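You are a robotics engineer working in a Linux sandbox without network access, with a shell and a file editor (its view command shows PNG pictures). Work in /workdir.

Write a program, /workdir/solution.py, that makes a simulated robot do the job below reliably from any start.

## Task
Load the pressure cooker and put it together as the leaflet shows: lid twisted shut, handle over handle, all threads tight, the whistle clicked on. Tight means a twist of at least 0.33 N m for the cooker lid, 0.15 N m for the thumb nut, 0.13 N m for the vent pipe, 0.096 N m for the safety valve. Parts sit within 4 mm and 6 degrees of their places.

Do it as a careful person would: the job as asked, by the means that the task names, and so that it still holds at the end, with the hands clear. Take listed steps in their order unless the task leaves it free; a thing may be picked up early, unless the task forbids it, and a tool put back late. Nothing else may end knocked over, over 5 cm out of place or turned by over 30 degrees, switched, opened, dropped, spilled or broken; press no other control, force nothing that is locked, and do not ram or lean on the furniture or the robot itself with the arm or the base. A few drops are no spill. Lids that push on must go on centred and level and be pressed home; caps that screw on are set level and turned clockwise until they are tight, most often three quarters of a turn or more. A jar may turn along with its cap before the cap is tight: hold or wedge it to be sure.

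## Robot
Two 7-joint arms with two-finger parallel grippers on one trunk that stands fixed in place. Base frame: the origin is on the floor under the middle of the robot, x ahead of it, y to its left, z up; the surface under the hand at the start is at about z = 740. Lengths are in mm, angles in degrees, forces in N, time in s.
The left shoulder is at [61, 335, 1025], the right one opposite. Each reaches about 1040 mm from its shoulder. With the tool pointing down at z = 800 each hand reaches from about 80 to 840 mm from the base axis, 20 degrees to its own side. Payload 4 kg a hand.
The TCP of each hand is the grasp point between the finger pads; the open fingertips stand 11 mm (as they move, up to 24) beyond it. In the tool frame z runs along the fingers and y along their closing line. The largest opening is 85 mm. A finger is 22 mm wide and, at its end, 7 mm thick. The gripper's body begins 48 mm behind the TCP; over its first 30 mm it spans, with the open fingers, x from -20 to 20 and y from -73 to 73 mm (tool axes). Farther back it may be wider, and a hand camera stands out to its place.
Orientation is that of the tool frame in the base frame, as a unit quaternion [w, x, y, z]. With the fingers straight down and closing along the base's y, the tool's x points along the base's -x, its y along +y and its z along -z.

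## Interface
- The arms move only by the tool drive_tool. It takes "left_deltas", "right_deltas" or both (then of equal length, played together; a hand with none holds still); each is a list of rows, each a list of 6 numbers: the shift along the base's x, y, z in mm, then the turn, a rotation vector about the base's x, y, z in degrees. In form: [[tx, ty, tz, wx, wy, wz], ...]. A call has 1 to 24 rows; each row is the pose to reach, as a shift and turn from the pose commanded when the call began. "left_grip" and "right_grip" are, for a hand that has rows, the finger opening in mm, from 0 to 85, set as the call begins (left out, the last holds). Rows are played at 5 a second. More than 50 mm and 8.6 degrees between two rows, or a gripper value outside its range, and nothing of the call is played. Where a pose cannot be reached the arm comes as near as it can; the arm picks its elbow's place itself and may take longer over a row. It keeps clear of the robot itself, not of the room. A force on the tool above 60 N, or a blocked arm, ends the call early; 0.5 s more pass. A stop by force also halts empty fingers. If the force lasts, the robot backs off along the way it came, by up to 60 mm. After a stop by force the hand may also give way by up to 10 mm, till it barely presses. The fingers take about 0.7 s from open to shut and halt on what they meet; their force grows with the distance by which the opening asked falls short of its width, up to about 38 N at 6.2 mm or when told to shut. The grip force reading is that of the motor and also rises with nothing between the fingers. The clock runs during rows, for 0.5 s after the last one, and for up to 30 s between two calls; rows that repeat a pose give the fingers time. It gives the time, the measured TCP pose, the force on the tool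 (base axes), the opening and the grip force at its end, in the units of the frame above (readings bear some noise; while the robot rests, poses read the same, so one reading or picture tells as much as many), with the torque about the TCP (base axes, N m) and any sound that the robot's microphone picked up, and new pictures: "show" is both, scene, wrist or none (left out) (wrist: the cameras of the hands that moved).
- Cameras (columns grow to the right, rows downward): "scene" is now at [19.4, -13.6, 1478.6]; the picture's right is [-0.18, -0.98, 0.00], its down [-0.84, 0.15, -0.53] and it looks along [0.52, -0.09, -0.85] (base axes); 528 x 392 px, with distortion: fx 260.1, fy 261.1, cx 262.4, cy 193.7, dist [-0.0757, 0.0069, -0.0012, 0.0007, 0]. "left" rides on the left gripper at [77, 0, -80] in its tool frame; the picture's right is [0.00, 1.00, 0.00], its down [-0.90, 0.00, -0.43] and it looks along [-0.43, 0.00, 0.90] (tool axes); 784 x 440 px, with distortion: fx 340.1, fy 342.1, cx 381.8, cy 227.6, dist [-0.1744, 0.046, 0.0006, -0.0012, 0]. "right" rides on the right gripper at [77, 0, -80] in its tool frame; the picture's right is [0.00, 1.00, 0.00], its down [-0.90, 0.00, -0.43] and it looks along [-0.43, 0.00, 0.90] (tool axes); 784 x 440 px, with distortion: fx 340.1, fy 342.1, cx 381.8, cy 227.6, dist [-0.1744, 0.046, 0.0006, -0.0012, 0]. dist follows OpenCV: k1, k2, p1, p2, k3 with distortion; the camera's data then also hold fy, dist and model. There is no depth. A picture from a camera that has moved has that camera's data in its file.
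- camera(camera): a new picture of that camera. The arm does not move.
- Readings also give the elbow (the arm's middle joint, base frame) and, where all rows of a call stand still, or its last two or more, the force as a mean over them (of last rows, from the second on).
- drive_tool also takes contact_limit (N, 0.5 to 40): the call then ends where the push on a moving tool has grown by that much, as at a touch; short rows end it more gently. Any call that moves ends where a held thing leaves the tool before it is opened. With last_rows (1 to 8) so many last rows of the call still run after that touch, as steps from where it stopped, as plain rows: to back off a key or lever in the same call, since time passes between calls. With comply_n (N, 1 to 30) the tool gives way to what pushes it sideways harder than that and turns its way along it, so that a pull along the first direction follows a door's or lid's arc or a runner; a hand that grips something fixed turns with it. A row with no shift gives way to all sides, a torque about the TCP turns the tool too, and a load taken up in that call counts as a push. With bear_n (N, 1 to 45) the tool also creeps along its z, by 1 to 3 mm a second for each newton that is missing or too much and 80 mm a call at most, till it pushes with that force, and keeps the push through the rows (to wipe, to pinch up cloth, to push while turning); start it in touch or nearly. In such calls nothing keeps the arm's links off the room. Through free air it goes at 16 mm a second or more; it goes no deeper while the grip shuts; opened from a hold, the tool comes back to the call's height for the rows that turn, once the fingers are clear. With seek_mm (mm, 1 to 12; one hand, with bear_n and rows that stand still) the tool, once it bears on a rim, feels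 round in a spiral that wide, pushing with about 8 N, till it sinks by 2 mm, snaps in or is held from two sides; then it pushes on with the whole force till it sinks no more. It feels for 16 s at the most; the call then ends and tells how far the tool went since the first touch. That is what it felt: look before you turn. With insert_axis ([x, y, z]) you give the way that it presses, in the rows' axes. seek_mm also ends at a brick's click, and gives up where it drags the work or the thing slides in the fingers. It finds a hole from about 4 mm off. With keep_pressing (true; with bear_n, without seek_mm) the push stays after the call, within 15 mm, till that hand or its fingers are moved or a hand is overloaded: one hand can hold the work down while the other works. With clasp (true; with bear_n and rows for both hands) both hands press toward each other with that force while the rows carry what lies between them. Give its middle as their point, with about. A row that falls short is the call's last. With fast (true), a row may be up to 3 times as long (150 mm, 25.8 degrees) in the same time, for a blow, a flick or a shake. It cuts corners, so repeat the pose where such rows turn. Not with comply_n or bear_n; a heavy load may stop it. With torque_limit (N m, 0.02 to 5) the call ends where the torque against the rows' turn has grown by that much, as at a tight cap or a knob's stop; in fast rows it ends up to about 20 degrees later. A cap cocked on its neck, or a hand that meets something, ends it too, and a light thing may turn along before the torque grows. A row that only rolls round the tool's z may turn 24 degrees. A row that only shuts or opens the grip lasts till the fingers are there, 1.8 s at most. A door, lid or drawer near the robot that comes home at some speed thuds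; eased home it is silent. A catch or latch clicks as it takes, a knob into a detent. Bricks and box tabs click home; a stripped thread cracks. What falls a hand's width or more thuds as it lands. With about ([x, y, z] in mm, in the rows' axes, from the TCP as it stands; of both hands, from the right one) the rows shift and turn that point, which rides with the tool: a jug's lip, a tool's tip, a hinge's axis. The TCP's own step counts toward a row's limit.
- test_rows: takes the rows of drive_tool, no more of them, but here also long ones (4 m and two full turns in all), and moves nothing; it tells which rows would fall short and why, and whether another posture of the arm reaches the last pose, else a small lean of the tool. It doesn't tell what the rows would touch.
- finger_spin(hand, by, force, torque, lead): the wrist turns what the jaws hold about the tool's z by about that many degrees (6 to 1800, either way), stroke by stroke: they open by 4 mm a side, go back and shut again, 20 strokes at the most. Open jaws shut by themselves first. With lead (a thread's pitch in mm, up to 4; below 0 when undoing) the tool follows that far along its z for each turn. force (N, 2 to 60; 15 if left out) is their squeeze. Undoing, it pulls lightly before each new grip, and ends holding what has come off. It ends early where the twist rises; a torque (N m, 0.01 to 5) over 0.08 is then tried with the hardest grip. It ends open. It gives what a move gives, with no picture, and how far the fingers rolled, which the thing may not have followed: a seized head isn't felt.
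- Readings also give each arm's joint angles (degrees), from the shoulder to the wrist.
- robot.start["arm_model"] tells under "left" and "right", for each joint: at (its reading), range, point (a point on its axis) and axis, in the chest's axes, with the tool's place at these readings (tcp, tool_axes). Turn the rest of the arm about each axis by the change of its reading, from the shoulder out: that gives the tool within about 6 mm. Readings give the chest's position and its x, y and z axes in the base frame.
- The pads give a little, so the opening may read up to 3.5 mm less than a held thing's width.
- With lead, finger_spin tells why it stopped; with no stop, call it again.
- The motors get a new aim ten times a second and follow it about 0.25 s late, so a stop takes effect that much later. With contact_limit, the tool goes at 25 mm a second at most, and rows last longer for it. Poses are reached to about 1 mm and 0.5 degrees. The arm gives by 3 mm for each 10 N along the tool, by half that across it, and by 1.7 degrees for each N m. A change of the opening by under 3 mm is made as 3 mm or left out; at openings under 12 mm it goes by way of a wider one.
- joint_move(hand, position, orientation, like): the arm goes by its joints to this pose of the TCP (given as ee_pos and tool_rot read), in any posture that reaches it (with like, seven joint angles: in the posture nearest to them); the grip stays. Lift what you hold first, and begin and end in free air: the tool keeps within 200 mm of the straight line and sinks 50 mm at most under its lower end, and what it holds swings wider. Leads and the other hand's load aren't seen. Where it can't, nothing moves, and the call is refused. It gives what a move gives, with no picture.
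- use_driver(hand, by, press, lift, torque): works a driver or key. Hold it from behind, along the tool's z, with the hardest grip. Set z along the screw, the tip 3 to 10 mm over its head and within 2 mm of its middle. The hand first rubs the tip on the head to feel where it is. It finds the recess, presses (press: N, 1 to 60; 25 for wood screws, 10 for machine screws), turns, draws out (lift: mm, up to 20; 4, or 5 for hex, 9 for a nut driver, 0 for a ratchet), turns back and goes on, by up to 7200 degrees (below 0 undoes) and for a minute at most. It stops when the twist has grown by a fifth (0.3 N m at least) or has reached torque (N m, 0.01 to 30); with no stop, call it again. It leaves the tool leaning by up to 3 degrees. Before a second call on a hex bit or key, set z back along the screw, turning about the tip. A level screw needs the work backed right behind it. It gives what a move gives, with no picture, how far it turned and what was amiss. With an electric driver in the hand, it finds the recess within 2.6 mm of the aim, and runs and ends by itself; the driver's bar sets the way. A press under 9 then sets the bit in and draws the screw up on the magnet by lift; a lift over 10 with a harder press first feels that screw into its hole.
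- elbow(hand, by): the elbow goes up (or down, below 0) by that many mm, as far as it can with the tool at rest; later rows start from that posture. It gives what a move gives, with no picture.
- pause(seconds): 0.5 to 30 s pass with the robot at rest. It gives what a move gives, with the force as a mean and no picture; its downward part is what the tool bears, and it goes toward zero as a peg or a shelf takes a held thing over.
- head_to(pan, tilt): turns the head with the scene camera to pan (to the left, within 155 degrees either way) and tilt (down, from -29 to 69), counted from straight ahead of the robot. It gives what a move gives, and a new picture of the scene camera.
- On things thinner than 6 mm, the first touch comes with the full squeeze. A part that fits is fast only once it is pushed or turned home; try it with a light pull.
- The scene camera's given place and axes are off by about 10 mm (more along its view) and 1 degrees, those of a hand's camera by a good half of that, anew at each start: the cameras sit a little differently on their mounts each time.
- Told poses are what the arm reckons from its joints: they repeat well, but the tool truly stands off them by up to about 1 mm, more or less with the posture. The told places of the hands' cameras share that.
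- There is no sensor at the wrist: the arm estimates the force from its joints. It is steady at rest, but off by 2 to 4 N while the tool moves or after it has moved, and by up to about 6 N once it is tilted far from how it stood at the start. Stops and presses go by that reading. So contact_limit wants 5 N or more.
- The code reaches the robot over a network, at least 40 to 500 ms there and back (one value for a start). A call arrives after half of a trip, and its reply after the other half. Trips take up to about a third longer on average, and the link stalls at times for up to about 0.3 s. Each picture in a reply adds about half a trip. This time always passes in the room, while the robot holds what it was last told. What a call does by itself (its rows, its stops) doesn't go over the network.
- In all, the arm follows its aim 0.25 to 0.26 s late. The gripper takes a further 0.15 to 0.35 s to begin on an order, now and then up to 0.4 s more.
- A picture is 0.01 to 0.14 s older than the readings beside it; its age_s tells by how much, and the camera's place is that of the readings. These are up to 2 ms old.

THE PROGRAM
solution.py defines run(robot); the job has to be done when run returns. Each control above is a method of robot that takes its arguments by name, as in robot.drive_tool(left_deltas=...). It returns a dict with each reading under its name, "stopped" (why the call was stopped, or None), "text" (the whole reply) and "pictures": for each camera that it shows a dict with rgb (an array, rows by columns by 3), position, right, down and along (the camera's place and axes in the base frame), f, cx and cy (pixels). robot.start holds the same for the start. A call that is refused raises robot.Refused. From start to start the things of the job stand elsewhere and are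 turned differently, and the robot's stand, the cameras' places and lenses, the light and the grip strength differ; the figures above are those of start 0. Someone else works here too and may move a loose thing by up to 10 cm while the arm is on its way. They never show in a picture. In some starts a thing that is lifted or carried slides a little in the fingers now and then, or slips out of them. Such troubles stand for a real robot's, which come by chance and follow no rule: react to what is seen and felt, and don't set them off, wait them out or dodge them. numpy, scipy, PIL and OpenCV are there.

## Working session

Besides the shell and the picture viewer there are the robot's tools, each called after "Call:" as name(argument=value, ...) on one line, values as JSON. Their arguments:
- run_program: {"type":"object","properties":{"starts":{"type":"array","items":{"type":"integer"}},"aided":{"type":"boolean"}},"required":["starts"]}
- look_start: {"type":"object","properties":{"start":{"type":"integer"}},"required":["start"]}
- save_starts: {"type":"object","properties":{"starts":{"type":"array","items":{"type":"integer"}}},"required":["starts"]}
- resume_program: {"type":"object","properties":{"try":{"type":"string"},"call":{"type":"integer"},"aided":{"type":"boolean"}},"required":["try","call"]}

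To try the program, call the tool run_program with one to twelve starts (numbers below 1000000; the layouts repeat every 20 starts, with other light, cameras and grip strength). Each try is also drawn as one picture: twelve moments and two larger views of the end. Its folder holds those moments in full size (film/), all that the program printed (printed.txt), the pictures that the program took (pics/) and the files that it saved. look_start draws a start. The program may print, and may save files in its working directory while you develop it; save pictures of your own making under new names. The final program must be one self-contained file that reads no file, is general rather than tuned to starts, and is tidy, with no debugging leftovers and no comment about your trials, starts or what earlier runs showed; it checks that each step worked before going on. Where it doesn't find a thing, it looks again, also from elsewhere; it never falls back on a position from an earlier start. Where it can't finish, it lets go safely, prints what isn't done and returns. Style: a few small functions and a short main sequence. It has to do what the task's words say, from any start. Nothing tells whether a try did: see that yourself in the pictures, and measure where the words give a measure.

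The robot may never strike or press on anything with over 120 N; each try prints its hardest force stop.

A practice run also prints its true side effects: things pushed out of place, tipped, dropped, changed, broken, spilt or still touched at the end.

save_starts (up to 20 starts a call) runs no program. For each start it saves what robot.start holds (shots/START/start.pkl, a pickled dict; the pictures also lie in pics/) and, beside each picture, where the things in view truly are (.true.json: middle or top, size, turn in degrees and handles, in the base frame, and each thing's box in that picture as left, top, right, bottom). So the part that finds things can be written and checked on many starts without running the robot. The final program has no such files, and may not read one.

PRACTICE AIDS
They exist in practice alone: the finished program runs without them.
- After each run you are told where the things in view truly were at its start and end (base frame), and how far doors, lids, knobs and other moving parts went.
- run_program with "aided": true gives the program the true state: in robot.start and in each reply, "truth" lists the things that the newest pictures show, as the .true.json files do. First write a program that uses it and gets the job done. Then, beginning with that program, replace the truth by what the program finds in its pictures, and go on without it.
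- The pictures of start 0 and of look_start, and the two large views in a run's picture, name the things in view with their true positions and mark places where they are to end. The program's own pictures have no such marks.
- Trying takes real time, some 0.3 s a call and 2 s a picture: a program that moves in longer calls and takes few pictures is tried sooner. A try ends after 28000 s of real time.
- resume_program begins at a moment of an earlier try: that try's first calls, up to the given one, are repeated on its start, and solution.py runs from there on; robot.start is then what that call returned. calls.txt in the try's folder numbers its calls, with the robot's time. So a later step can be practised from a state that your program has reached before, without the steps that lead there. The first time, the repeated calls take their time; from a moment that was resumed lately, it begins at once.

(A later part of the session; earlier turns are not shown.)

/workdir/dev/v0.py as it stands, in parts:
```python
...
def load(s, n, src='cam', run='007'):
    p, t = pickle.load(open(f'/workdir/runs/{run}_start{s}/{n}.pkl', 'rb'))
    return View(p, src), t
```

```bash
cd /workdir/dev; cat t4.py; cat t5.py; cat base.py | head -60; cat mont.py; ls ../runs ../runs/007_start0 ../runs/010_start0 ../shots/0 ../shots/0/pics
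```

```text
from v0 import *
from scipy import ndimage as ndi
def blobcal(s, names, run='007'):
    V = [load(s, n, run=run)[0] for n in names]
    T = load(s, names[0], run=run)[1]
    pts = [(np.array([*t['centre'][:2], t['foot_top_z'][1] - .5]), t['name']) for t in T if t['name'] in ('thumb nut', 'fibre washer')]
    obs = []
    for v in V:
        R, G, B = np.moveaxis(cv2.GaussianBlur(v.pic['rgb'].astype(np.float32), (0, 0), .6), 2, 0)
        for k, (P, n) in enumerate(pts):
            u = v.px(P)
            if not (30 < u[0] < 750 and 30 < u[1] < 410): continue
            m = (R - np.maximum(G, B)) / R > .35 if n[0] == 'f' else (np.minimum(R, G) - B) / R > .25
            lab, N = ndi.label(ndi.binary_fill_holes(m) & ~m if n[0] == 't' else ndi.binary_fill_holes(m))
            if n[0] == 't':
                m2 = m & (R > 50); lab, N = ndi.label(ndi.binary_fill_holes(m2) & (R < 55))
            if not N: continue
            c = np.array(ndi.center_of_mass(lab > 0, lab, range(1, N + 1)))[:, ::-1]; ar = ndi.sum(lab > 0, lab, range(1, N + 1))
            d = np.linalg.norm(c - u, axis=1) + 1000 * (ar < 12)
            i = d.argmin()
            if d[i] < 28 and v.free[int(c[i][1]) - 12:int(c[i][1]) + 12, int(c[i][0]) - 12:int(c[i][0]) + 12].all(): obs.append((v, k, c[i]))
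    P0 = np.array([p for p, n in pts])
    def res(z):
        for v in V: v.mount(z[:6])
        P = z[6:].reshape(-1, 3)
        return np.concatenate([v.px(P[k]) - c for v, k, c in obs])
    r = least_squares(res, np.r_[np.zeros(6), P0.ravel()], loss='soft_l1', f_scale=.5)
    return V, r.x[:6], r.x[6:].reshape(-1, 3), P0, res(r.x)
def dims(V, x, r, z, side=0, at=(0, 0), reaches=(5, 3, 2), xy=False):
    q = np.array([r, z, *at], float); n = len(ring(r, z))
    def mod(q):
        m = ring(r, q[1], side); m[:, :2] = m[:, :2] * q[0] / r + q[2:]; return m
    for reach in reaches:
        E = [(v, *v.edges(mod(q), x, reach)) for v in V]
        def res(y):
            q[:len(y)] = y; P = mod(q)[:, :3] @ poseR(x).T + x[:3]
            return np.concatenate([w * ((v.px(P[i]) - uv) * nn).sum(1) for v, i, uv, nn, w in E])
        o = least_squares(res, q[:4 if xy else 2].copy(), loss='cauchy', f_scale=.5)
    return q.round(2), round(np.median(abs(o.fun)), 2)
if __name__ == '__main__':
    for s in (0, 6, 18, 19, 7):
        V, m, P, P0, r = blobcal(s, [f'left_cal{i}' for i in range(7)] + ['left_nut', 'left_valve', 'left_cover', 'left_lid', 'left_lid0', 'left_lid1'])
        print(s, m, 'med', np.median(abs(r)), 'rms', r.std(), len(r), (P - P0).ravel())
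        pickle.dump(m, open(f'mount_left{s}.pkl', 'wb'))
        x = np.r_[P[0, :2], P0[0, 2] - 2.5, 0, 0, 0]
        print('  washer', dims(V, x, 12, 2.5, -1), dims(V, x, 12, 0, 1), dims(V, x, 4.7, 2.5, 1))
        x = np.r_[P[3, :2], 744, 0, 0, 0]
        print('  nut', dims(V, x, 12, 12, -1), dims(V, x, 12, 12, 1), dims(V, x, 3.2, 12, 1))
        T = {t['name']: t for t in load(s, 'left_cal0')[1]}
        x = np.r_[T['pan cover']['centre'][:2], 744, 0, 0, 0]
        print('  cover', dims(V, x, 55.5, 6, -1, xy=1), dims(V, x, 55.5, 6, 0, xy=1), dims(V, x, 11, 24, -1, xy=1))
        t = T['cooker lid']; a = t['yaw'] + 90
        x = np.r_[np.array(t['centre'][:2]) - 18 * np.array([np.cos(np.radians(a)), np.sin(np.radians(a))]), 744, 0, 0, a]
        print('  lid', dims(V, x, 92, 16, -1, xy=1, reaches=(8, 5, 3, 2)), dims(V, x, 74, 21, 0, xy=1, reaches=(10, 8, 5, 3, 2)), dims(V, x, 57, 30, 0, xy=1, reaches=(10, 8, 5, 3, 2)), dims(V, x, 15, 43, 0, xy=1))
from t4 import *
def pfit(V, x, mod, q0, reaches=(5, 3, 2, 2)):
    q = np.array(q0, float); x = np.array(x, float)
    for reach in reaches:
        E = [(v, *v.edges(mod(q), x, reach)) for v in V]
        def res(y):
            P = mod(y)[:, :3] @ poseR(x).T + x[:3]
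            return np.concatenate([w * ((v.px(P[i]) - uv) * nn).sum(1) for v, i, uv, nn, w in E] + [(y - q0) * .02])
        o = least_squares(res, q, loss='cauchy', f_scale=.5); q = o.x
    return q.round(2), float(round(np.median(abs(o.fun)), 2))
def ring_(r, z, side=0, at=(0, 0), n=40):
    m = ring(n - 16, z, side); m[:, :2] = m[:, :2] * r / (n - 16) + at; return m
def line_(a, b, face=(0, 0, 0), n=16):
    a, b = np.array(a, float), np.array(b, float); t = (np.arange(n)[:, None] + .5) / n
    return np.c_[a + t * (b - a), np.tile((b - a) / np.linalg.norm(b - a), (n, 1)), np.tile(face, (n, 1))]
def hexa(r, z, a0=0, side=0):
    a = np.radians(a0 + 60 * np.arange(7) - 30); p = np.c_[np.cos(a), np.sin(a), 0 * a] * r / np.cos(np.pi / 6) + [0, 0, z]
    return np.concatenate([line_(p[i], p[i + 1], side * (p[i] + p[i + 1]) * [1, 1, 0], 4) for i in range(6)])
if __name__ == '__main__':
  for s in (6, 18, 19):
    m = pickle.load(open(f'mount_left{s}.pkl', 'rb'))
    def LV(*n):
        V = [load(s, 'left_' + k)[0] for k in n]
        for v in V: v.mount(m)
        return V
    V = LV('cal1', 'cal2', 'cal3', 'cal4', 'cal5', 'cal6', 'lid', 'lid0', 'lid1', 'handle')
    T = {t['name']: t for t in load(s, 'left_cal0')[1] + load(s, 'left_handle')[1]}
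    t = T['cooker lid']; a = t['yaw'] + 90
    x = np.r_[np.array(t['centre'][:2]) - 18 * np.array([np.cos(np.radians(a)), np.sin(np.radians(a))]), 744, 0, 0, a]
    x = fit([np.r_[ring(75, 18), ring(57, 27), ring(14, 39)]], [x], [9, 9, 3, 0, 0, 0], V)[0][0]
    q, e = pfit(V, x, lambda q: np.r_[line_((45, q[0] + 45 * q[3] / 57.3, q[2]), (125, q[0] + 125 * q[3] / 57.3, q[2]), (0, -1, 0)), line_((45, -q[0] + 45 * q[3] / 57.3, q[2]), (125, -q[0] + 125 * q[3] / 57.3, q[2]), (0, 1, 0))], [11, 0, 30, 0])
    x[5] += q[3]
    print(s, 'lid', x, 'bracket hw,_,z,dyaw', q, e)
    print(' ends', pfit(V, x, lambda q: line_((q[0], -9, q[1]), (q[0], 9, q[1])), [42, 30]), pfit(V, x, lambda q: line_((q[0], -9, q[1]), (q[0], 9, q[1])), [127, 30]))
    for nm, q0 in (('stud1', [3, 51, 56, 0]), ('stud2', [3, 51, 106, 0]), ('boss2', [11, 31, -34, 34]), ('bstud', [3.5, 41, -34, 34]), ('cstud', [3.5, 51, 0, 0])):
        print(' ', nm, pfit(V, x, lambda q: ring_(q[0], q[1], 0, q[2:]), q0))
    print('  skirt', pfit(V, x, lambda q: ring_(q[0], q[1], -1), [91.5, 16]), pfit(V, x, lambda q: ring_(q[0], q[1], 1), [91.5, 0]))
    t = T['lid handle']; x = np.array([*t['centre'][:2], t['foot_top_z'][0], 0, 0, t['yaw'] + 90])
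    box = lambda q: np.r_[line_((-q[0], q[1], 12), (q[0], q[1], 12), (0, -1, 0)), line_((-q[0], -q[1], 12), (q[0], -q[1], 12), (0, 1, 0)), line_((q[0], -q[1], 12), (q[0], q[1], 12), (-1, 0, 0)), line_((-q[0], -q[1], 12), (-q[0], q[1], 12), (1, 0, 0)),
                          line_((-q[0], q[1], 0), (q[0], q[1], 0), (0, 1, 0)), line_((-q[0], -q[1], 0), (q[0], -q[1], 0), (0, -1, 0))]
    x = fit([box([75.5, 13.5])], [x], [9, 9, 3, 2, 2, 3], V)[0][0]
    print(' handle', x, pfit(V, x, box, [75.5, 13.5]), [pfit(V, x, lambda q: ring_(q[0], q[1], 0, q[2:]), [3.3, 12, k, 0]) for k in (-62, -12)])
    t = T['safety valve']; x = np.array([*t['centre'][:2], t['foot_top_z'][0], 0, 0, t['yaw']]); V = LV('cal1', 'cal2', 'cal3', 'cal4', 'valve', 'nut', 'cover')
    x = fit([np.r_[hexa(9.5, 12)]], [x], [9, 9, 0, 0, 0, 9], V)[0][0]
    print(' valve', x, pfit(V, x, lambda q: hexa(q[0], q[1]), [9.5, 12]), pfit(V, x, lambda q: ring_(q[0], q[1], -1), [7, 15]), pfit(V, x, lambda q: ring_(q[0], q[1], 1), [7.3, 12]))
    V = LV('pot0', 'pot1'); t = [t for t in load(s, 'left_pot0')[1] if t['name'] == 'pressure cooker'][0]; a = t['yaw'] + 90
    x = np.r_[np.array(t['centre'][:2]) - 53.5 * np.array([np.cos(np.radians(a)), np.sin(np.radians(a))]), 740, 0, 0, a]
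    print(' pot', pfit(V, x, lambda q: ring_(q[0], q[1], -1, q[2:]), [87, 123, 0, 0]), pfit(V, x, lambda q: ring_(q[0], q[1], 0, q[2:]), [78, 130, 0, 0]))
import numpy as np, cv2, pickle
from scipy.spatial.transform import Rotation as Rot

def q2R(q):
    return Rot.from_quat([q[1], q[2], q[3], q[0]]).as_matrix()
def R2q(R):
    x, y, z, w = Rot.from_matrix(R).as_quat()
    return [float(w), float(x), float(y), float(z)]
def rv(v):
    return Rot.from_rotvec(np.radians(v)).as_matrix()
DOWN = np.diag([-1., 1., -1.])
def down(yaw=0., pitch=0.):
    return rv([0, 0, yaw]) @ rv([0, -pitch, 0]) @ DOWN
def camR(p):
    return np.array([p['right'], p['down'], p['along']], float).T
def K(p):
    return np.array([[p['f'], 0, p['cx']], [0, p['fy'], p['cy']], [0, 0, 1.]])
def project(p, X):
    X = np.asarray(X, float)
    c = (X - p['position']) @ camR(p)
    x, y = c[..., 0] / c[..., 2], c[..., 1] / c[..., 2]
    k1, k2, p1, p2, k3 = p['dist']
    r = x * x + y * y
    s = 1 + r * (k1 + r * (k2 + r * k3))
    return np.stack([p['f'] * (x * s + 2 * p1 * x * y + p2 * (r + 2 * x * x)) + p['cx'],
                     p['fy'] * (y * s + p1 * (r + 2 * y * y) + 2 * p2 * x * y) + p['cy']], -1)
def ray(p, uv):
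    uv = np.asarray(uv, float)
    n = cv2.undistortPointsIter(uv.reshape(-1, 1, 2), K(p), np.array(p['dist'], float), None, None, (3, 30, 1e-9)).reshape(-1, 2)
    d = np.c_[n, np.ones(len(n))] @ camR(p).T
    return d.reshape(uv.shape[:-1] + (3,))
def onplane(p, uv, z):
    d = ray(p, uv)
    return np.asarray(p['position']) + d * ((z - p['position'][2]) / d[..., 2:])

STD = ('clock', 'left_', 'right_', 'chest', 'head', 'left joints', 'right joints')
class Bot:
    def __init__(s, robot):
        s.r = robot; s.last = robot.start; s.n = 0; s.quiet = False
        s.cmd = {h: s.pose(h) for h in ('left', 'right')}
        s.log = open('log.txt', 'w')
    def pose(s, h):
        return np.array(s.last[h + '_ee_pos'], float), q2R(s.last[h + '_tool_rot'])
    def call(s, name, **kw):
        r = getattr(s.r, name)(**kw); s.n += 1
        if 'left_ee_pos' in r: s.last = r
        s.log.write(f'#{s.n} {name} { {k: (np.round(v[-1], 1).tolist(), len(v)) if "deltas" in k else v for k, v in kw.items()} }\n{r["text"]}\n'); s.log.flush()
        extra = [l for l in r['text'].split('\n') if l and not l.startswith(STD)]
        if extra and name != 'camera': print(f'  #{s.n} {name}:', ' | '.join(extra).replace('the commanded pose now lies on the row\'s line, as far along as the tool got', 'ONLINE').replace('the force on the tool changed by as much as was asked', 'TOUCH'))
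        return r
    def st(s, h, tag=''):
        r = s.last
        print(f'#{s.n} {tag}', h, 'p', r[h + '_ee_pos'], 'F', r[h + '_contact_force'], 'T', r[h + '_torque'], 'w', r[h + '_gripper_width'], 'g', r[h + '_grasp_force'], 'j7', r[h + '_joint angles'][5:])
    def sync(s, h):
        s.cmd[h] = s.pose(h)
    def go(s, h, p=None, R=None, grip=None, step=45., astep=8., hold=0, **kw):
        p0, R0 = s.cmd[h]
        p = p0 if p is None else np.array(p, float); R = R0 if R is None else R
        d = p - p0; w = Rot.from_matrix(R @ R0.T).as_rotvec(degrees=True)
        n = int(max(1, np.ceil(np.linalg.norm(d) / step), np.ceil(np.linalg.norm(w) / astep)))
import sys,cv2,pickle,numpy as np
# mont.py out cols scale rot files...
out,cols,sc,rot=sys.argv[1],int(sys.argv[2]),float(sys.argv[3]),int(sys.argv[4])
ims=[]
for f in sys.argv[5:]:
    if f.endswith('.pkl'):
        d=pickle.load(open(f,'rb')); d=d[0] if isinstance(d,tuple) else d
        im=d['rgb'][...,::-1].copy()
    else: im=cv2.imread(f)
    if rot: im=im[::-1,::-1].copy()
    im=cv2.resize(im,None,fx=sc,fy=sc,interpolation=cv2.INTER_CUBIC if sc>1 else cv2.INTER_AREA)
    cv2.putText(im,f.split('/')[-1][:-4],(4,14),0,.5,(0,255,255),1)
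    ims.append(im)
H=max(i.shape[0] for i in ims);W=max(i.shape[1] for i in ims)
ims=[cv2.copyMakeBorder(i,0,H-i.shape[0],0,W-i.shape[1],0) for i in ims]
while len(ims)%cols: ims.append(ims[0]*0)
cv2.imwrite('/workdir/pics/'+out+'.png',np.vstack([np.hstack(ims[i:i+cols]) for i in range(0,len(ims),cols)]))
../runs:
002_start0
003_start0
004_start0
005_start0
006_start0
007_start0
007_start12
007_start18
007_start19
007_start6
007_start7
008_start0
009_start0
010_start0
011_start0
012_start0
013_start0
014_start0
015_start0
016_start0
017_start0
018_start0
019_start0

../runs/007_start0:
calls.txt
film
film.png
left_cal0.pkl
left_cal1.pkl
left_cal2.pkl
left_cal3.pkl
left_cal4.pkl
left_cal5.pkl
left_cal6.pkl
left_cover.pkl
left_handle.pkl
left_high.pkl
left_lid.pkl
left_lid0.pkl
left_lid1.pkl
left_nut.pkl
left_pot0.pkl
left_pot1.pkl
left_valve.pkl
log.txt
pics
printed.txt
right_cal0.pkl
right_cal1.pkl
right_cal2.pkl
right_cal3.pkl
right_cal4.pkl
right_cal5.pkl
right_cal6.pkl
right_dal.pkl
right_high.pkl
right_pipe.pkl
right_pot0.pkl
right_pot1.pkl
right_rice.pkl
right_trivet.pkl
right_weight.pkl
scene.pkl
solution.py

../runs/010_start0:
calls.txt
cover_in.pkl
dal_down.pkl
dal_g1.pkl
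dal_g2.pkl
dal_g3.pkl
dal_in.pkl
dal_rel.pkl
film
film.png
gasket_in.pkl
lid_held.pkl
lid_on.pkl
lid_over.pkl
log.txt
pics
printed.txt
ric_down.pkl
ric_in.pkl
ric_rel.pkl
rin_down.pkl
rin_in.pkl
rin_rel.pkl
solution.py

../shots/0:
pics
start.pkl

../shots/0/pics:
000_left.json
000_left.png
000_left.true.json
000_right.json
000_right.png
000_right.true.json
000_scene.json
000_scene.png
000_scene.true.json
```

View /workdir/start0/pics/000_scene.png

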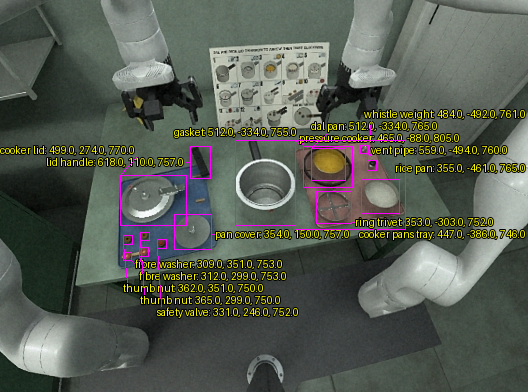

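```bash
cd /workdir/dev; R=../runs/007_start6; python3 mont.py a 2 1 0 $R/left_high.pkl $R/right_high.pkl $R/left_cal0.pkl $R/right_cal0.pkl $R/left_nut.pkl $R/right_pipe.pkl $R/left_pot0.pkl $R/left_handle.pkl; cat e6.py | head -50
```

```text
def run(robot):
    b = Bot(robot)
    T = {}
    for t in robot.start['truth']: T.setdefault(t['name'], t)
    C = lambda n: np.array(T[n]['centre'])
    mid = {'left': (C('cooker lid') + C('pan cover') + C('fibre washer')) / 3, 'right': (C('dal pan') + C('ring trivet') + C('rice pan')) / 3}
    for h, sg in (('left', 1), ('right', -1)):
        b.go(h, [450, 330 * sg, 1100], down(90 * sg))
    b.shot('scene', 'scene')
    for h, sg in (('left', 1), ('right', -1)):
        b.shot(h, h + '_high')
        m = mid[h] * [1, 1, 0]
        for i, (yaw, z, pitch, d) in enumerate(((90, 960, 0, (0, 0)), (30, 900, 0, (0, 0)), (90, 900, 0, (0, 0)), (150, 900, 0, (0, 0)), (210, 900, 0, (0, 0)), (120, 900, -22, (-60, 60)), (60, 870, 20, (0, 0)))):
            b.go(h, m + [d[0], d[1] * sg, z], down(yaw * sg, pitch)); b.shot(h, f'{h}_cal{i}')
        names = (('cooker lid', 110), ('lid handle', 90), ('safety valve', 70), ('thumb nut', 70), ('pan cover', 90)) if h == 'left' else (('ring trivet', 90), ('dal pan', 110), ('rice pan', 90), ('whistle weight', 70), ('vent pipe', 70))
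        for n, d in names:
            b.go(h, C(n) * [1, 1, 0] + [0, 0, T[n]['foot_top_z'][1] + d], down(90 * sg)); b.shot(h, f'{h}_{n.split()[-1] if n[-1] != "n" else n.split()[0]}')
            if n == 'cooker lid':
                for k, yaw in enumerate((30, 180)):
                    b.go(h, C(n) * [1, 1, 0] + [0, 0, 860], down(yaw)); b.shot(h, f'{h}_lid{k}')
        b.by(h, [0, 0, 150])
        P, a = b.pot()
        b.go(h, P + [0, 0, 130], down(90 * sg)); b.shot(h, h + '_pot0')
        b.go(h, P + [30, 0, 110], down(30 * sg)); b.shot(h, h + '_pot1')
        b.go(h, [450, 330 * sg, 1100], down(90 * sg))
```

View /workdir/pics/a.png

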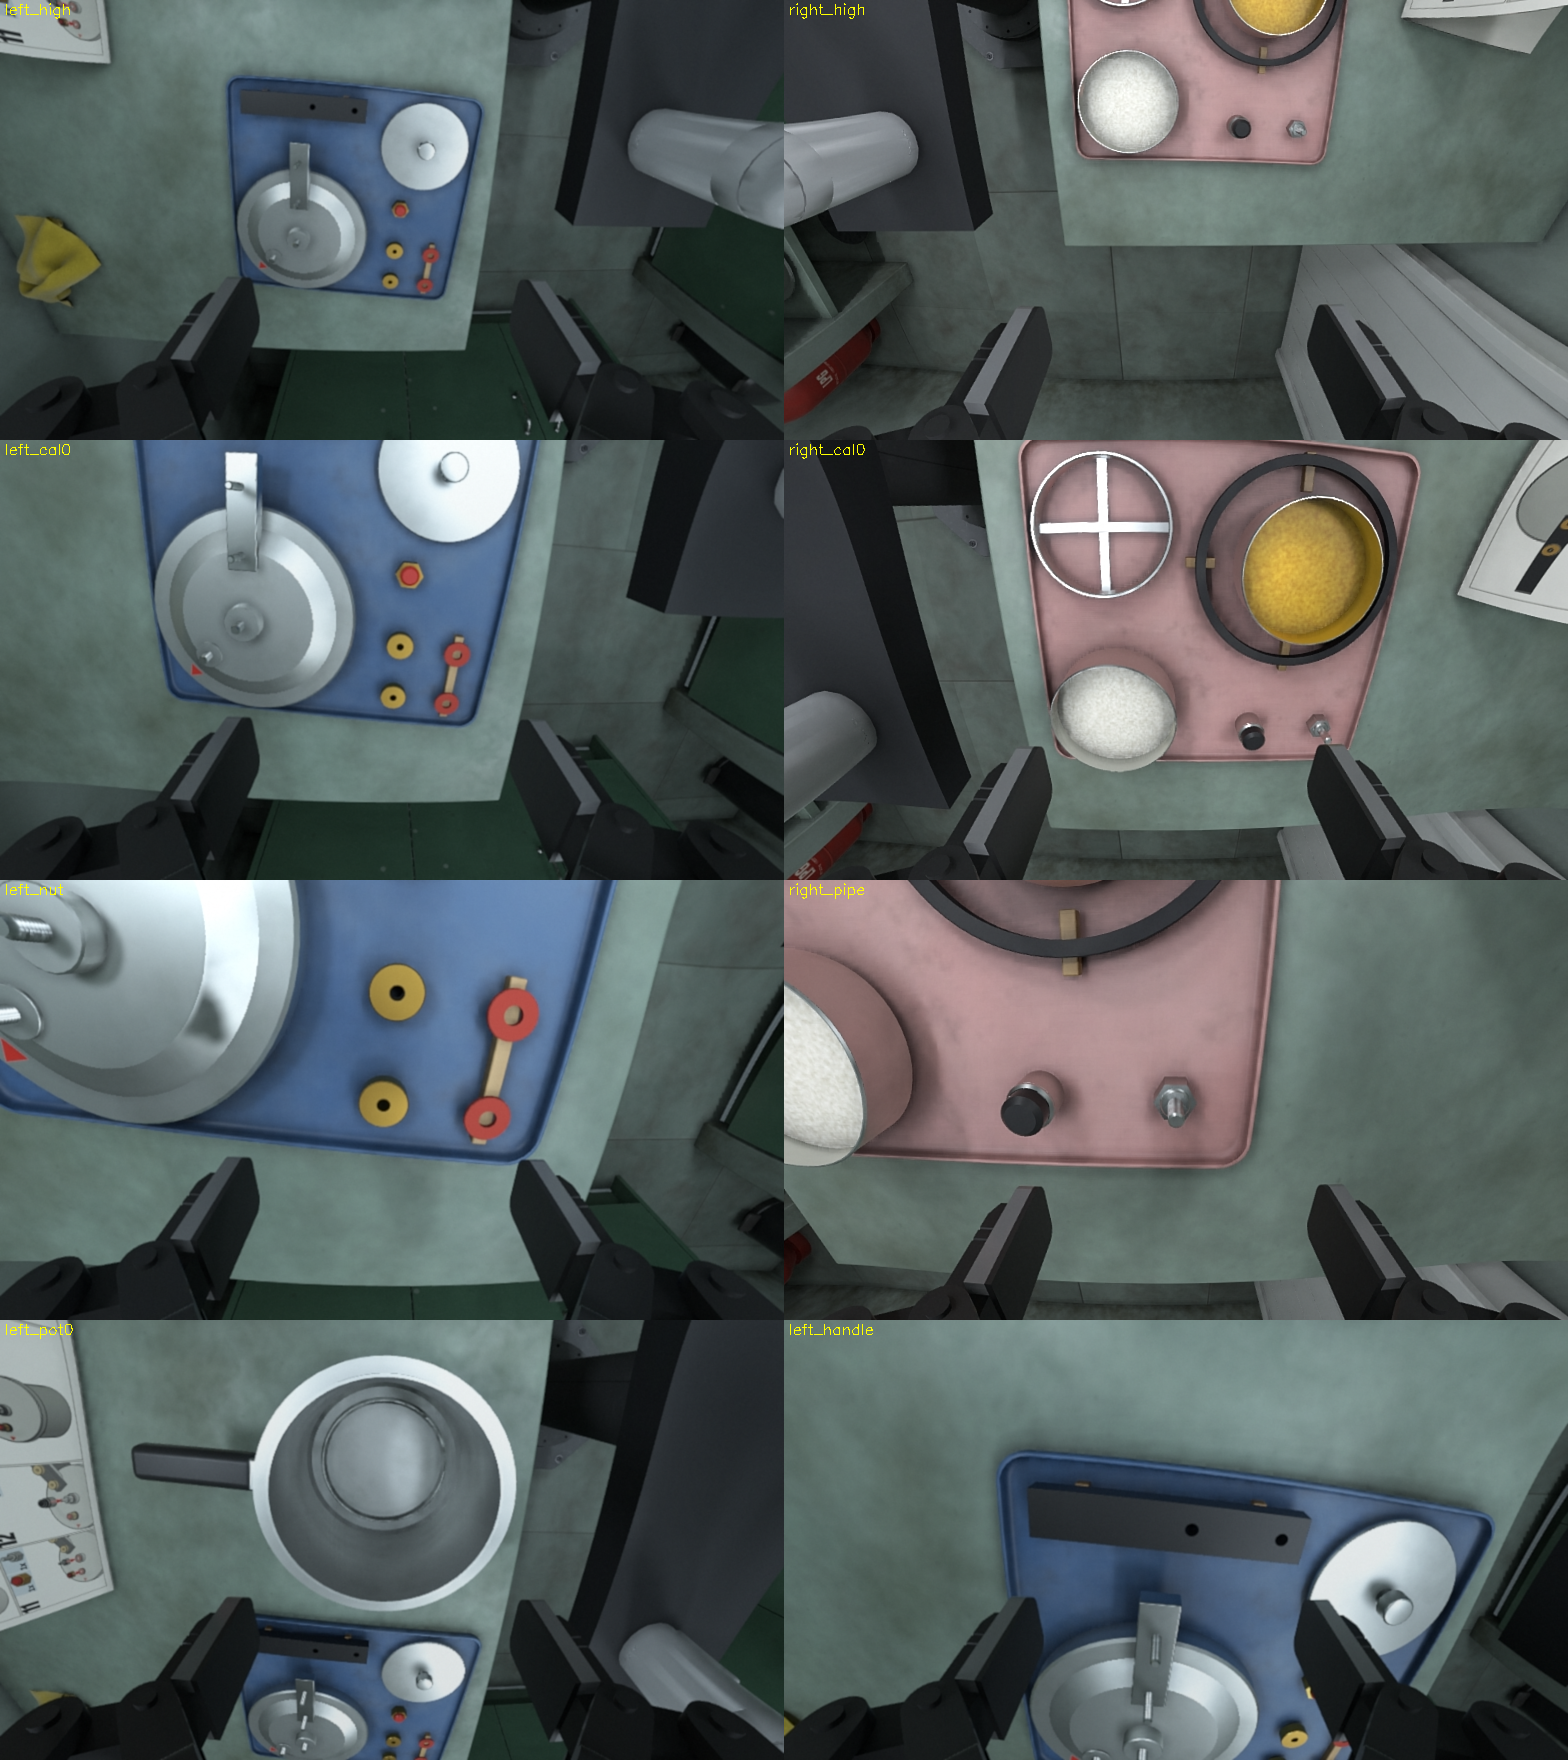

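```bash
cd /workdir/dev; ls ../runs/01[2-9]_start0/*.pkl | sed 's/.*runs.//' | tr '\n' ' '; R=../runs/010_start0; python3 mont.py a 3 0.7 0 $R/rin_down.pkl $R/rin_in.pkl $R/dal_down.pkl $R/dal_in.pkl $R/ric_down.pkl $R/ric_in.pkl $R/cover_in.pkl $R/gasket_in.pkl $R/lid_held.pkl $R/lid_over.pkl $R/lid_on.pkl ../runs/014_start0/handle_over.pkl ../runs/014_start0/handle_near.pkl ../runs/014_start0/handle_on.pkl
```

```text
012_start0/bracket.pkl 012_start0/twisted.pkl 013_start0/twisted.pkl 014_start0/handle_above.pkl 014_start0/handle_grip.pkl 014_start0/handle_held.pkl 014_start0/handle_near.pkl 014_start0/handle_on.pkl 014_start0/handle_over.pkl 014_start0/handle_seek.pkl 014_start0/handle_touch.pkl 015_start0/fibre0_on.pkl 015_start0/fibre0_over.pkl 015_start0/fibre0_touch.pkl 015_start0/fibre1_on.pkl 015_start0/fibre1_over.pkl 015_start0/fibre1_touch.pkl 015_start0/safet0_on.pkl 015_start0/safet0_over.pkl 015_start0/safet0_touch.pkl 015_start0/thumb0_on.pkl 015_start0/thumb0_over.pkl 015_start0/thumb0_touch.pkl 015_start0/thumb1_on.pkl 015_start0/thumb1_over.pkl 015_start0/thumb1_touch.pkl 015_start0/vent 0_on.pkl 015_start0/vent 0_over.pkl 015_start0/vent 0_touch.pkl 015_start0/whist0_on.pkl 015_start0/whist0_over.pkl 015_start0/whist0_touch.pkl 016_start0/fibre0_on.pkl 016_start0/fibre0_over.pkl 016_start0/fibre0_touch.pkl 016_start0/fibre1_on.pkl 016_start0/fibre1_over.pkl 016_start0/fibre1_touch.pkl 016_start0/safet0_on.pkl 016_start0/safet0_over.pkl 016_start0/safet0_touch.pkl 016_start0/thumb0_on.pkl 016_start0/thumb0_over.pkl 016_start0/thumb0_touch.pkl 016_start0/thumb1_on.pkl 016_start0/thumb1_over.pkl 016_start0/thumb1_touch.pkl 016_start0/vent 0_on.pkl 016_start0/vent 0_over.pkl 016_start0/vent 0_touch.pkl 016_start0/whist0_on.pkl 016_start0/whist0_over.pkl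 016_start0/whist0_touch.pkl 017_start0/fibre0_on.pkl 017_start0/fibre0_over.pkl 017_start0/fibre0_touch.pkl 017_start0/vent 0_on.pkl 017_start0/vent 0_over.pkl 017_start0/vent 0_touch.pkl 017_start0/whist0_on.pkl 017_start0/whist0_over.pkl 017_start0/whist0_touch.pkl 018_start0/fibre0_on.pkl 018_start0/fibre0_over.pkl 018_start0/fibre0_touch.pkl 018_start0/vent 0_on.pkl 018_start0/vent 0_over.pkl 018_start0/vent 0_touch.pkl 019_start0/fibre0_on.pkl 019_start0/fibre0_over.pkl 019_start0/fibre0_touch.pkl 019_start0/thumb1_over.pkl 019_start0/thumb1_touch.pkl 019_start0/vent 0_on.pkl 019_start0/vent 0_over.pkl 019_start0/vent 0_touch.pkl 
```

View /workdir/pics/a.png

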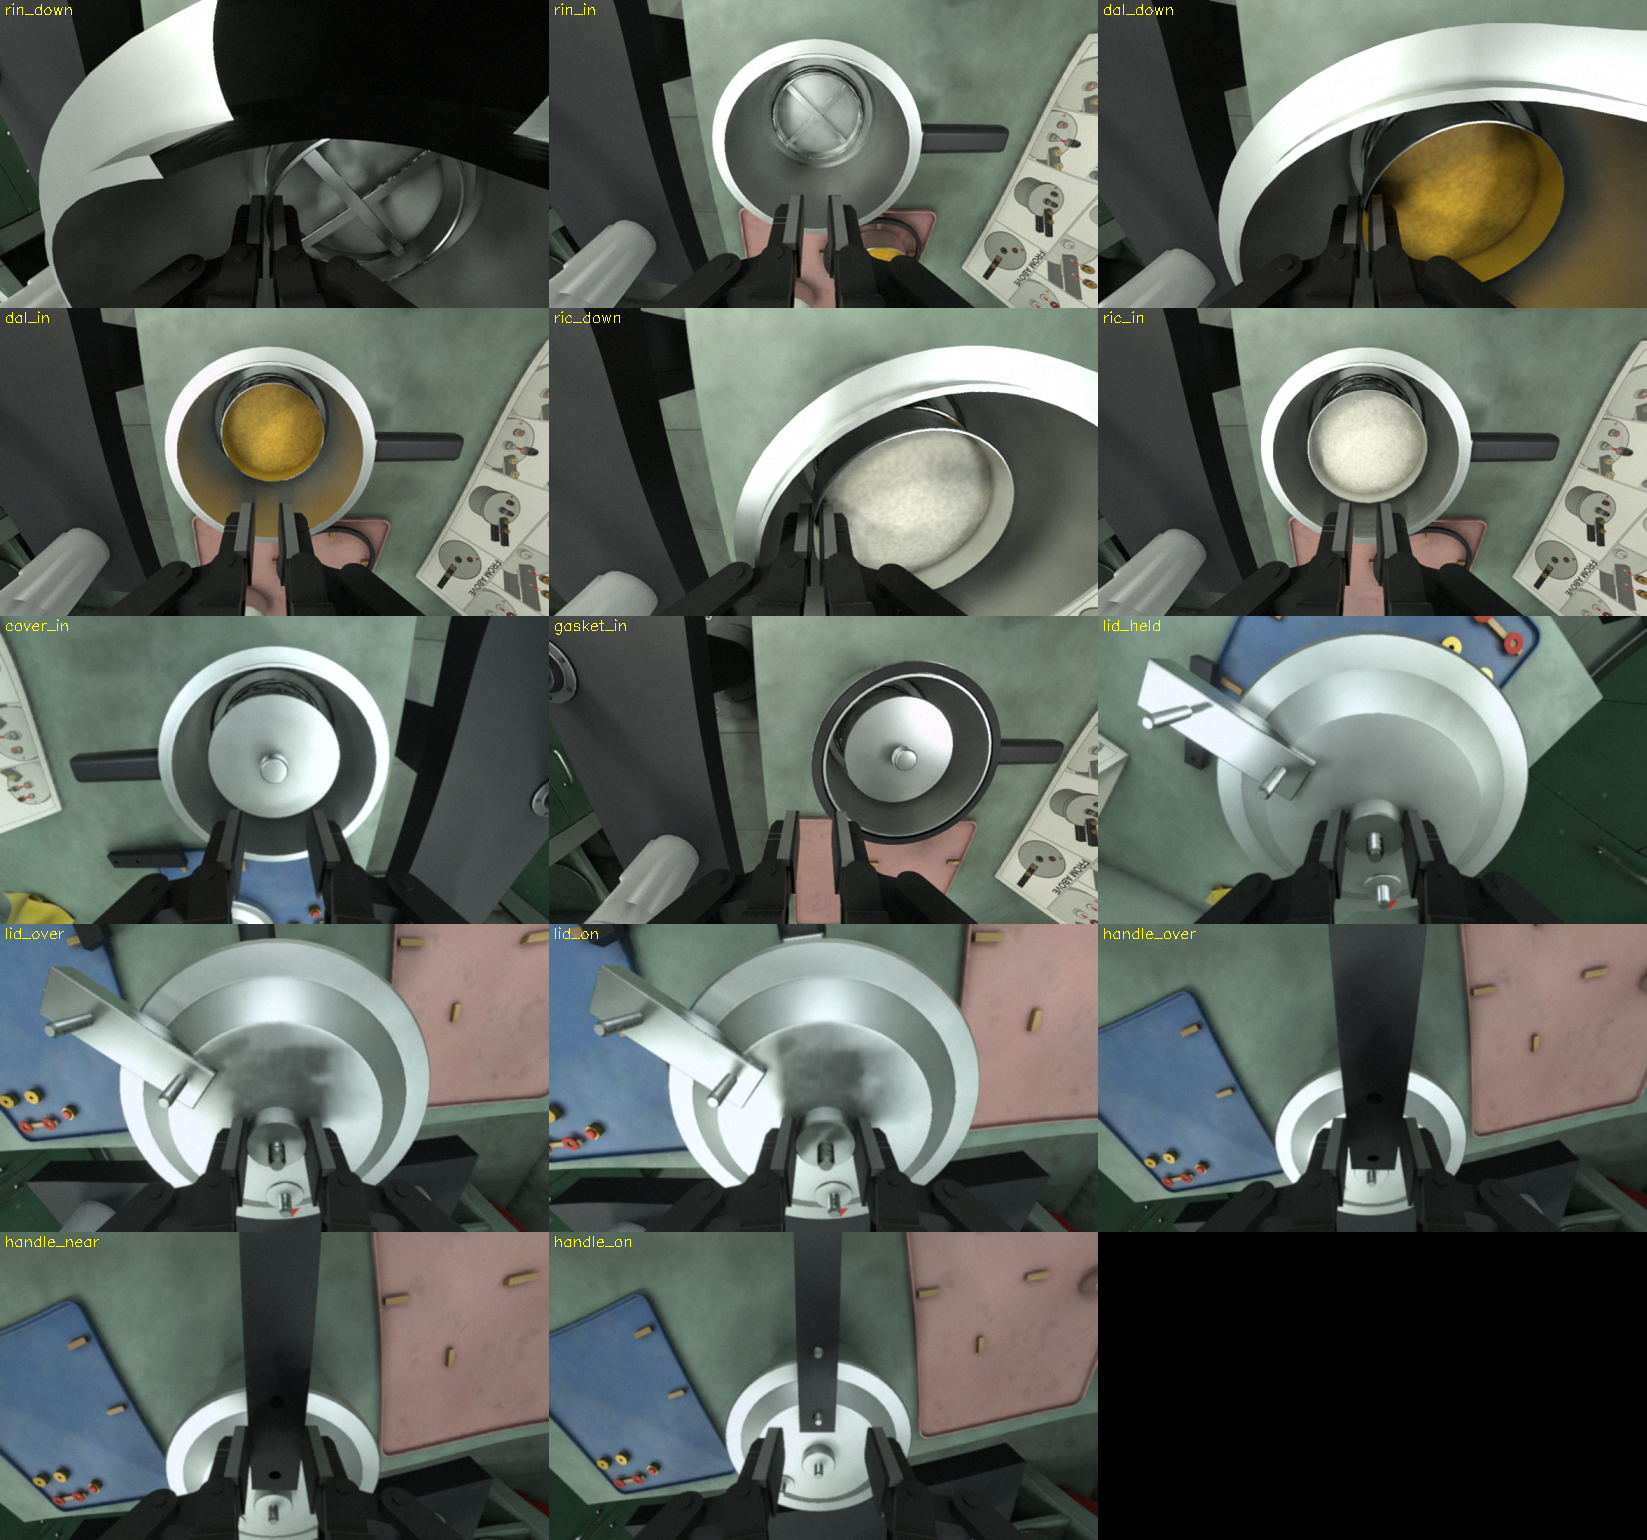

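```bash
cd /workdir/dev; R=../runs/016_start0; python3 mont.py a 3 0.7 0 $R/thumb0_over.pkl $R/thumb0_on.pkl $R/thumb1_over.pkl $R/fibre0_over.pkl $R/fibre0_on.pkl $R/fibre1_over.pkl $R/safet0_over.pkl $R/safet0_on.pkl "$R/vent 0_over.pkl" "$R/vent 0_on.pkl" $R/whist0_over.pkl $R/whist0_on.pkl; python3 -c "
import pickle
d=pickle.load(open('../runs/016_start0/whist0_on.pkl','rb'))
print({k:(v if k!='rgb' else v.shape) for k,v in d[0].items()})
for t in d[1]: print(t)
" | cut -c1-330
```

```text
{'position': array([ 410.2,  -14.1, 1064.5]), 'right': array([ 1.    ,  0.0013, -0.0011]), 'down': array([ 0.0017, -0.9024,  0.4308]), 'along': array([-4.000e-04, -4.308e-01, -9.024e-01]), 'f': 340.1, 'cx': 381.8, 'cy': 227.6, 'fy': 342.1, 'dist': array([-0.1744,  0.046 ,  0.0006, -0.0012,  0.    ]), 'model': 'radial', 'age_s': 
       [ 0.999996  ,  0.00282885,  0.        ],
       [ 0.        ,  0.        , -1.        ]])), 'width': 38.0}
{'name': 'pressure cooker', 'centre': [461.0, -104.0, 805.0], 'size': [175.0, 282.0, 130.0], 'yaw': -105.0, 'tilt': 0, 'foot_top_z': [740.0, 870.0]}
{'name': 'lid handle', 'centre': [521.0, -116.0, 894.0], 'size': [28.0, 152.0, 13.0], 'yaw': -104.0, 'tilt': 0, 'foot_top_z': [888.0, 901.0]}
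{'name': 'fibre washer', 'centre': [408.0, -91.0, 897.0], 'size': [25.0, 25.0, 3.0], 'yaw': -90.0, 'tilt': 0, 'foot_top_z': [896.0, 899.0]}
{'name': 'fibre washer', 'centre': [346.0, -34.0, 877.0], 'size': [25.0, 25.0, 3.0], 'yaw': -102.0, 'tilt': 3, 'foot_top_z': [875.0, 879.0]}
{'name': 'cooker lid', 'centre': [426.0, -95.0, 883.0], 'size': [184.0, 220.0, 53.0], 'yaw': -103.0, 'tilt': 0, 'foot_top_z': [857.0, 910.0]}
{'name': 'thumb nut', 'centre': [461.0, -103.0, 907.0], 'size': [25.0, 25.0, 13.0], 'yaw': -83.0, 'tilt': 0, 'foot_top_z': [901.0, 914.0]}
{'name': 'thumb nut', 'centre': [510.0, -114.0, 907.0], 'size': [25.0, 25.0, 13.0], 'yaw': -83.0, 'tilt': 0, 'foot_top_z': [901.0, 914.0]}
{'name': 'vent pipe', 'centre': [408.0, -91.0, 915.0], 'size': [20.0, 23.0, 33.0], 'yaw': -41.0, 'tilt': 0, 'foot_top_z': [899.0, 932.0]}
{'name': 'safety valve', 'centre': [383.0, -48.0, 898.0], 'size': [20.0, 23.0, 17.0], 'yaw': 145.0, 'tilt': 0, 'foot_top_z': [889.0, 906.0]}
{'name': 'whistle weight', 'centre': [409.0, -91.0, 933.0], 'size': [27.0, 27.0, 34.0], 'yaw': -93.0, 'tilt': 0, 'foot_top_z': [916.0, 950.0]}
{'name': 'cooker lid tray', 'centre': [441.0, 238.0, 746.0], 'size': [300.0, 320.0, 12.0], 'yaw': -86.0, 'tilt': 0, 'foot_top_z': [740.0, 752.0]}
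{'name': 'cooker pans tray', 'centre': [446.0, -386.0, 746.0], 'size': [300.0, 320.0, 12.0], 'yaw': -91.0, 'tilt': 0, 'foot_top_z': [740.0, 752.0]}
```

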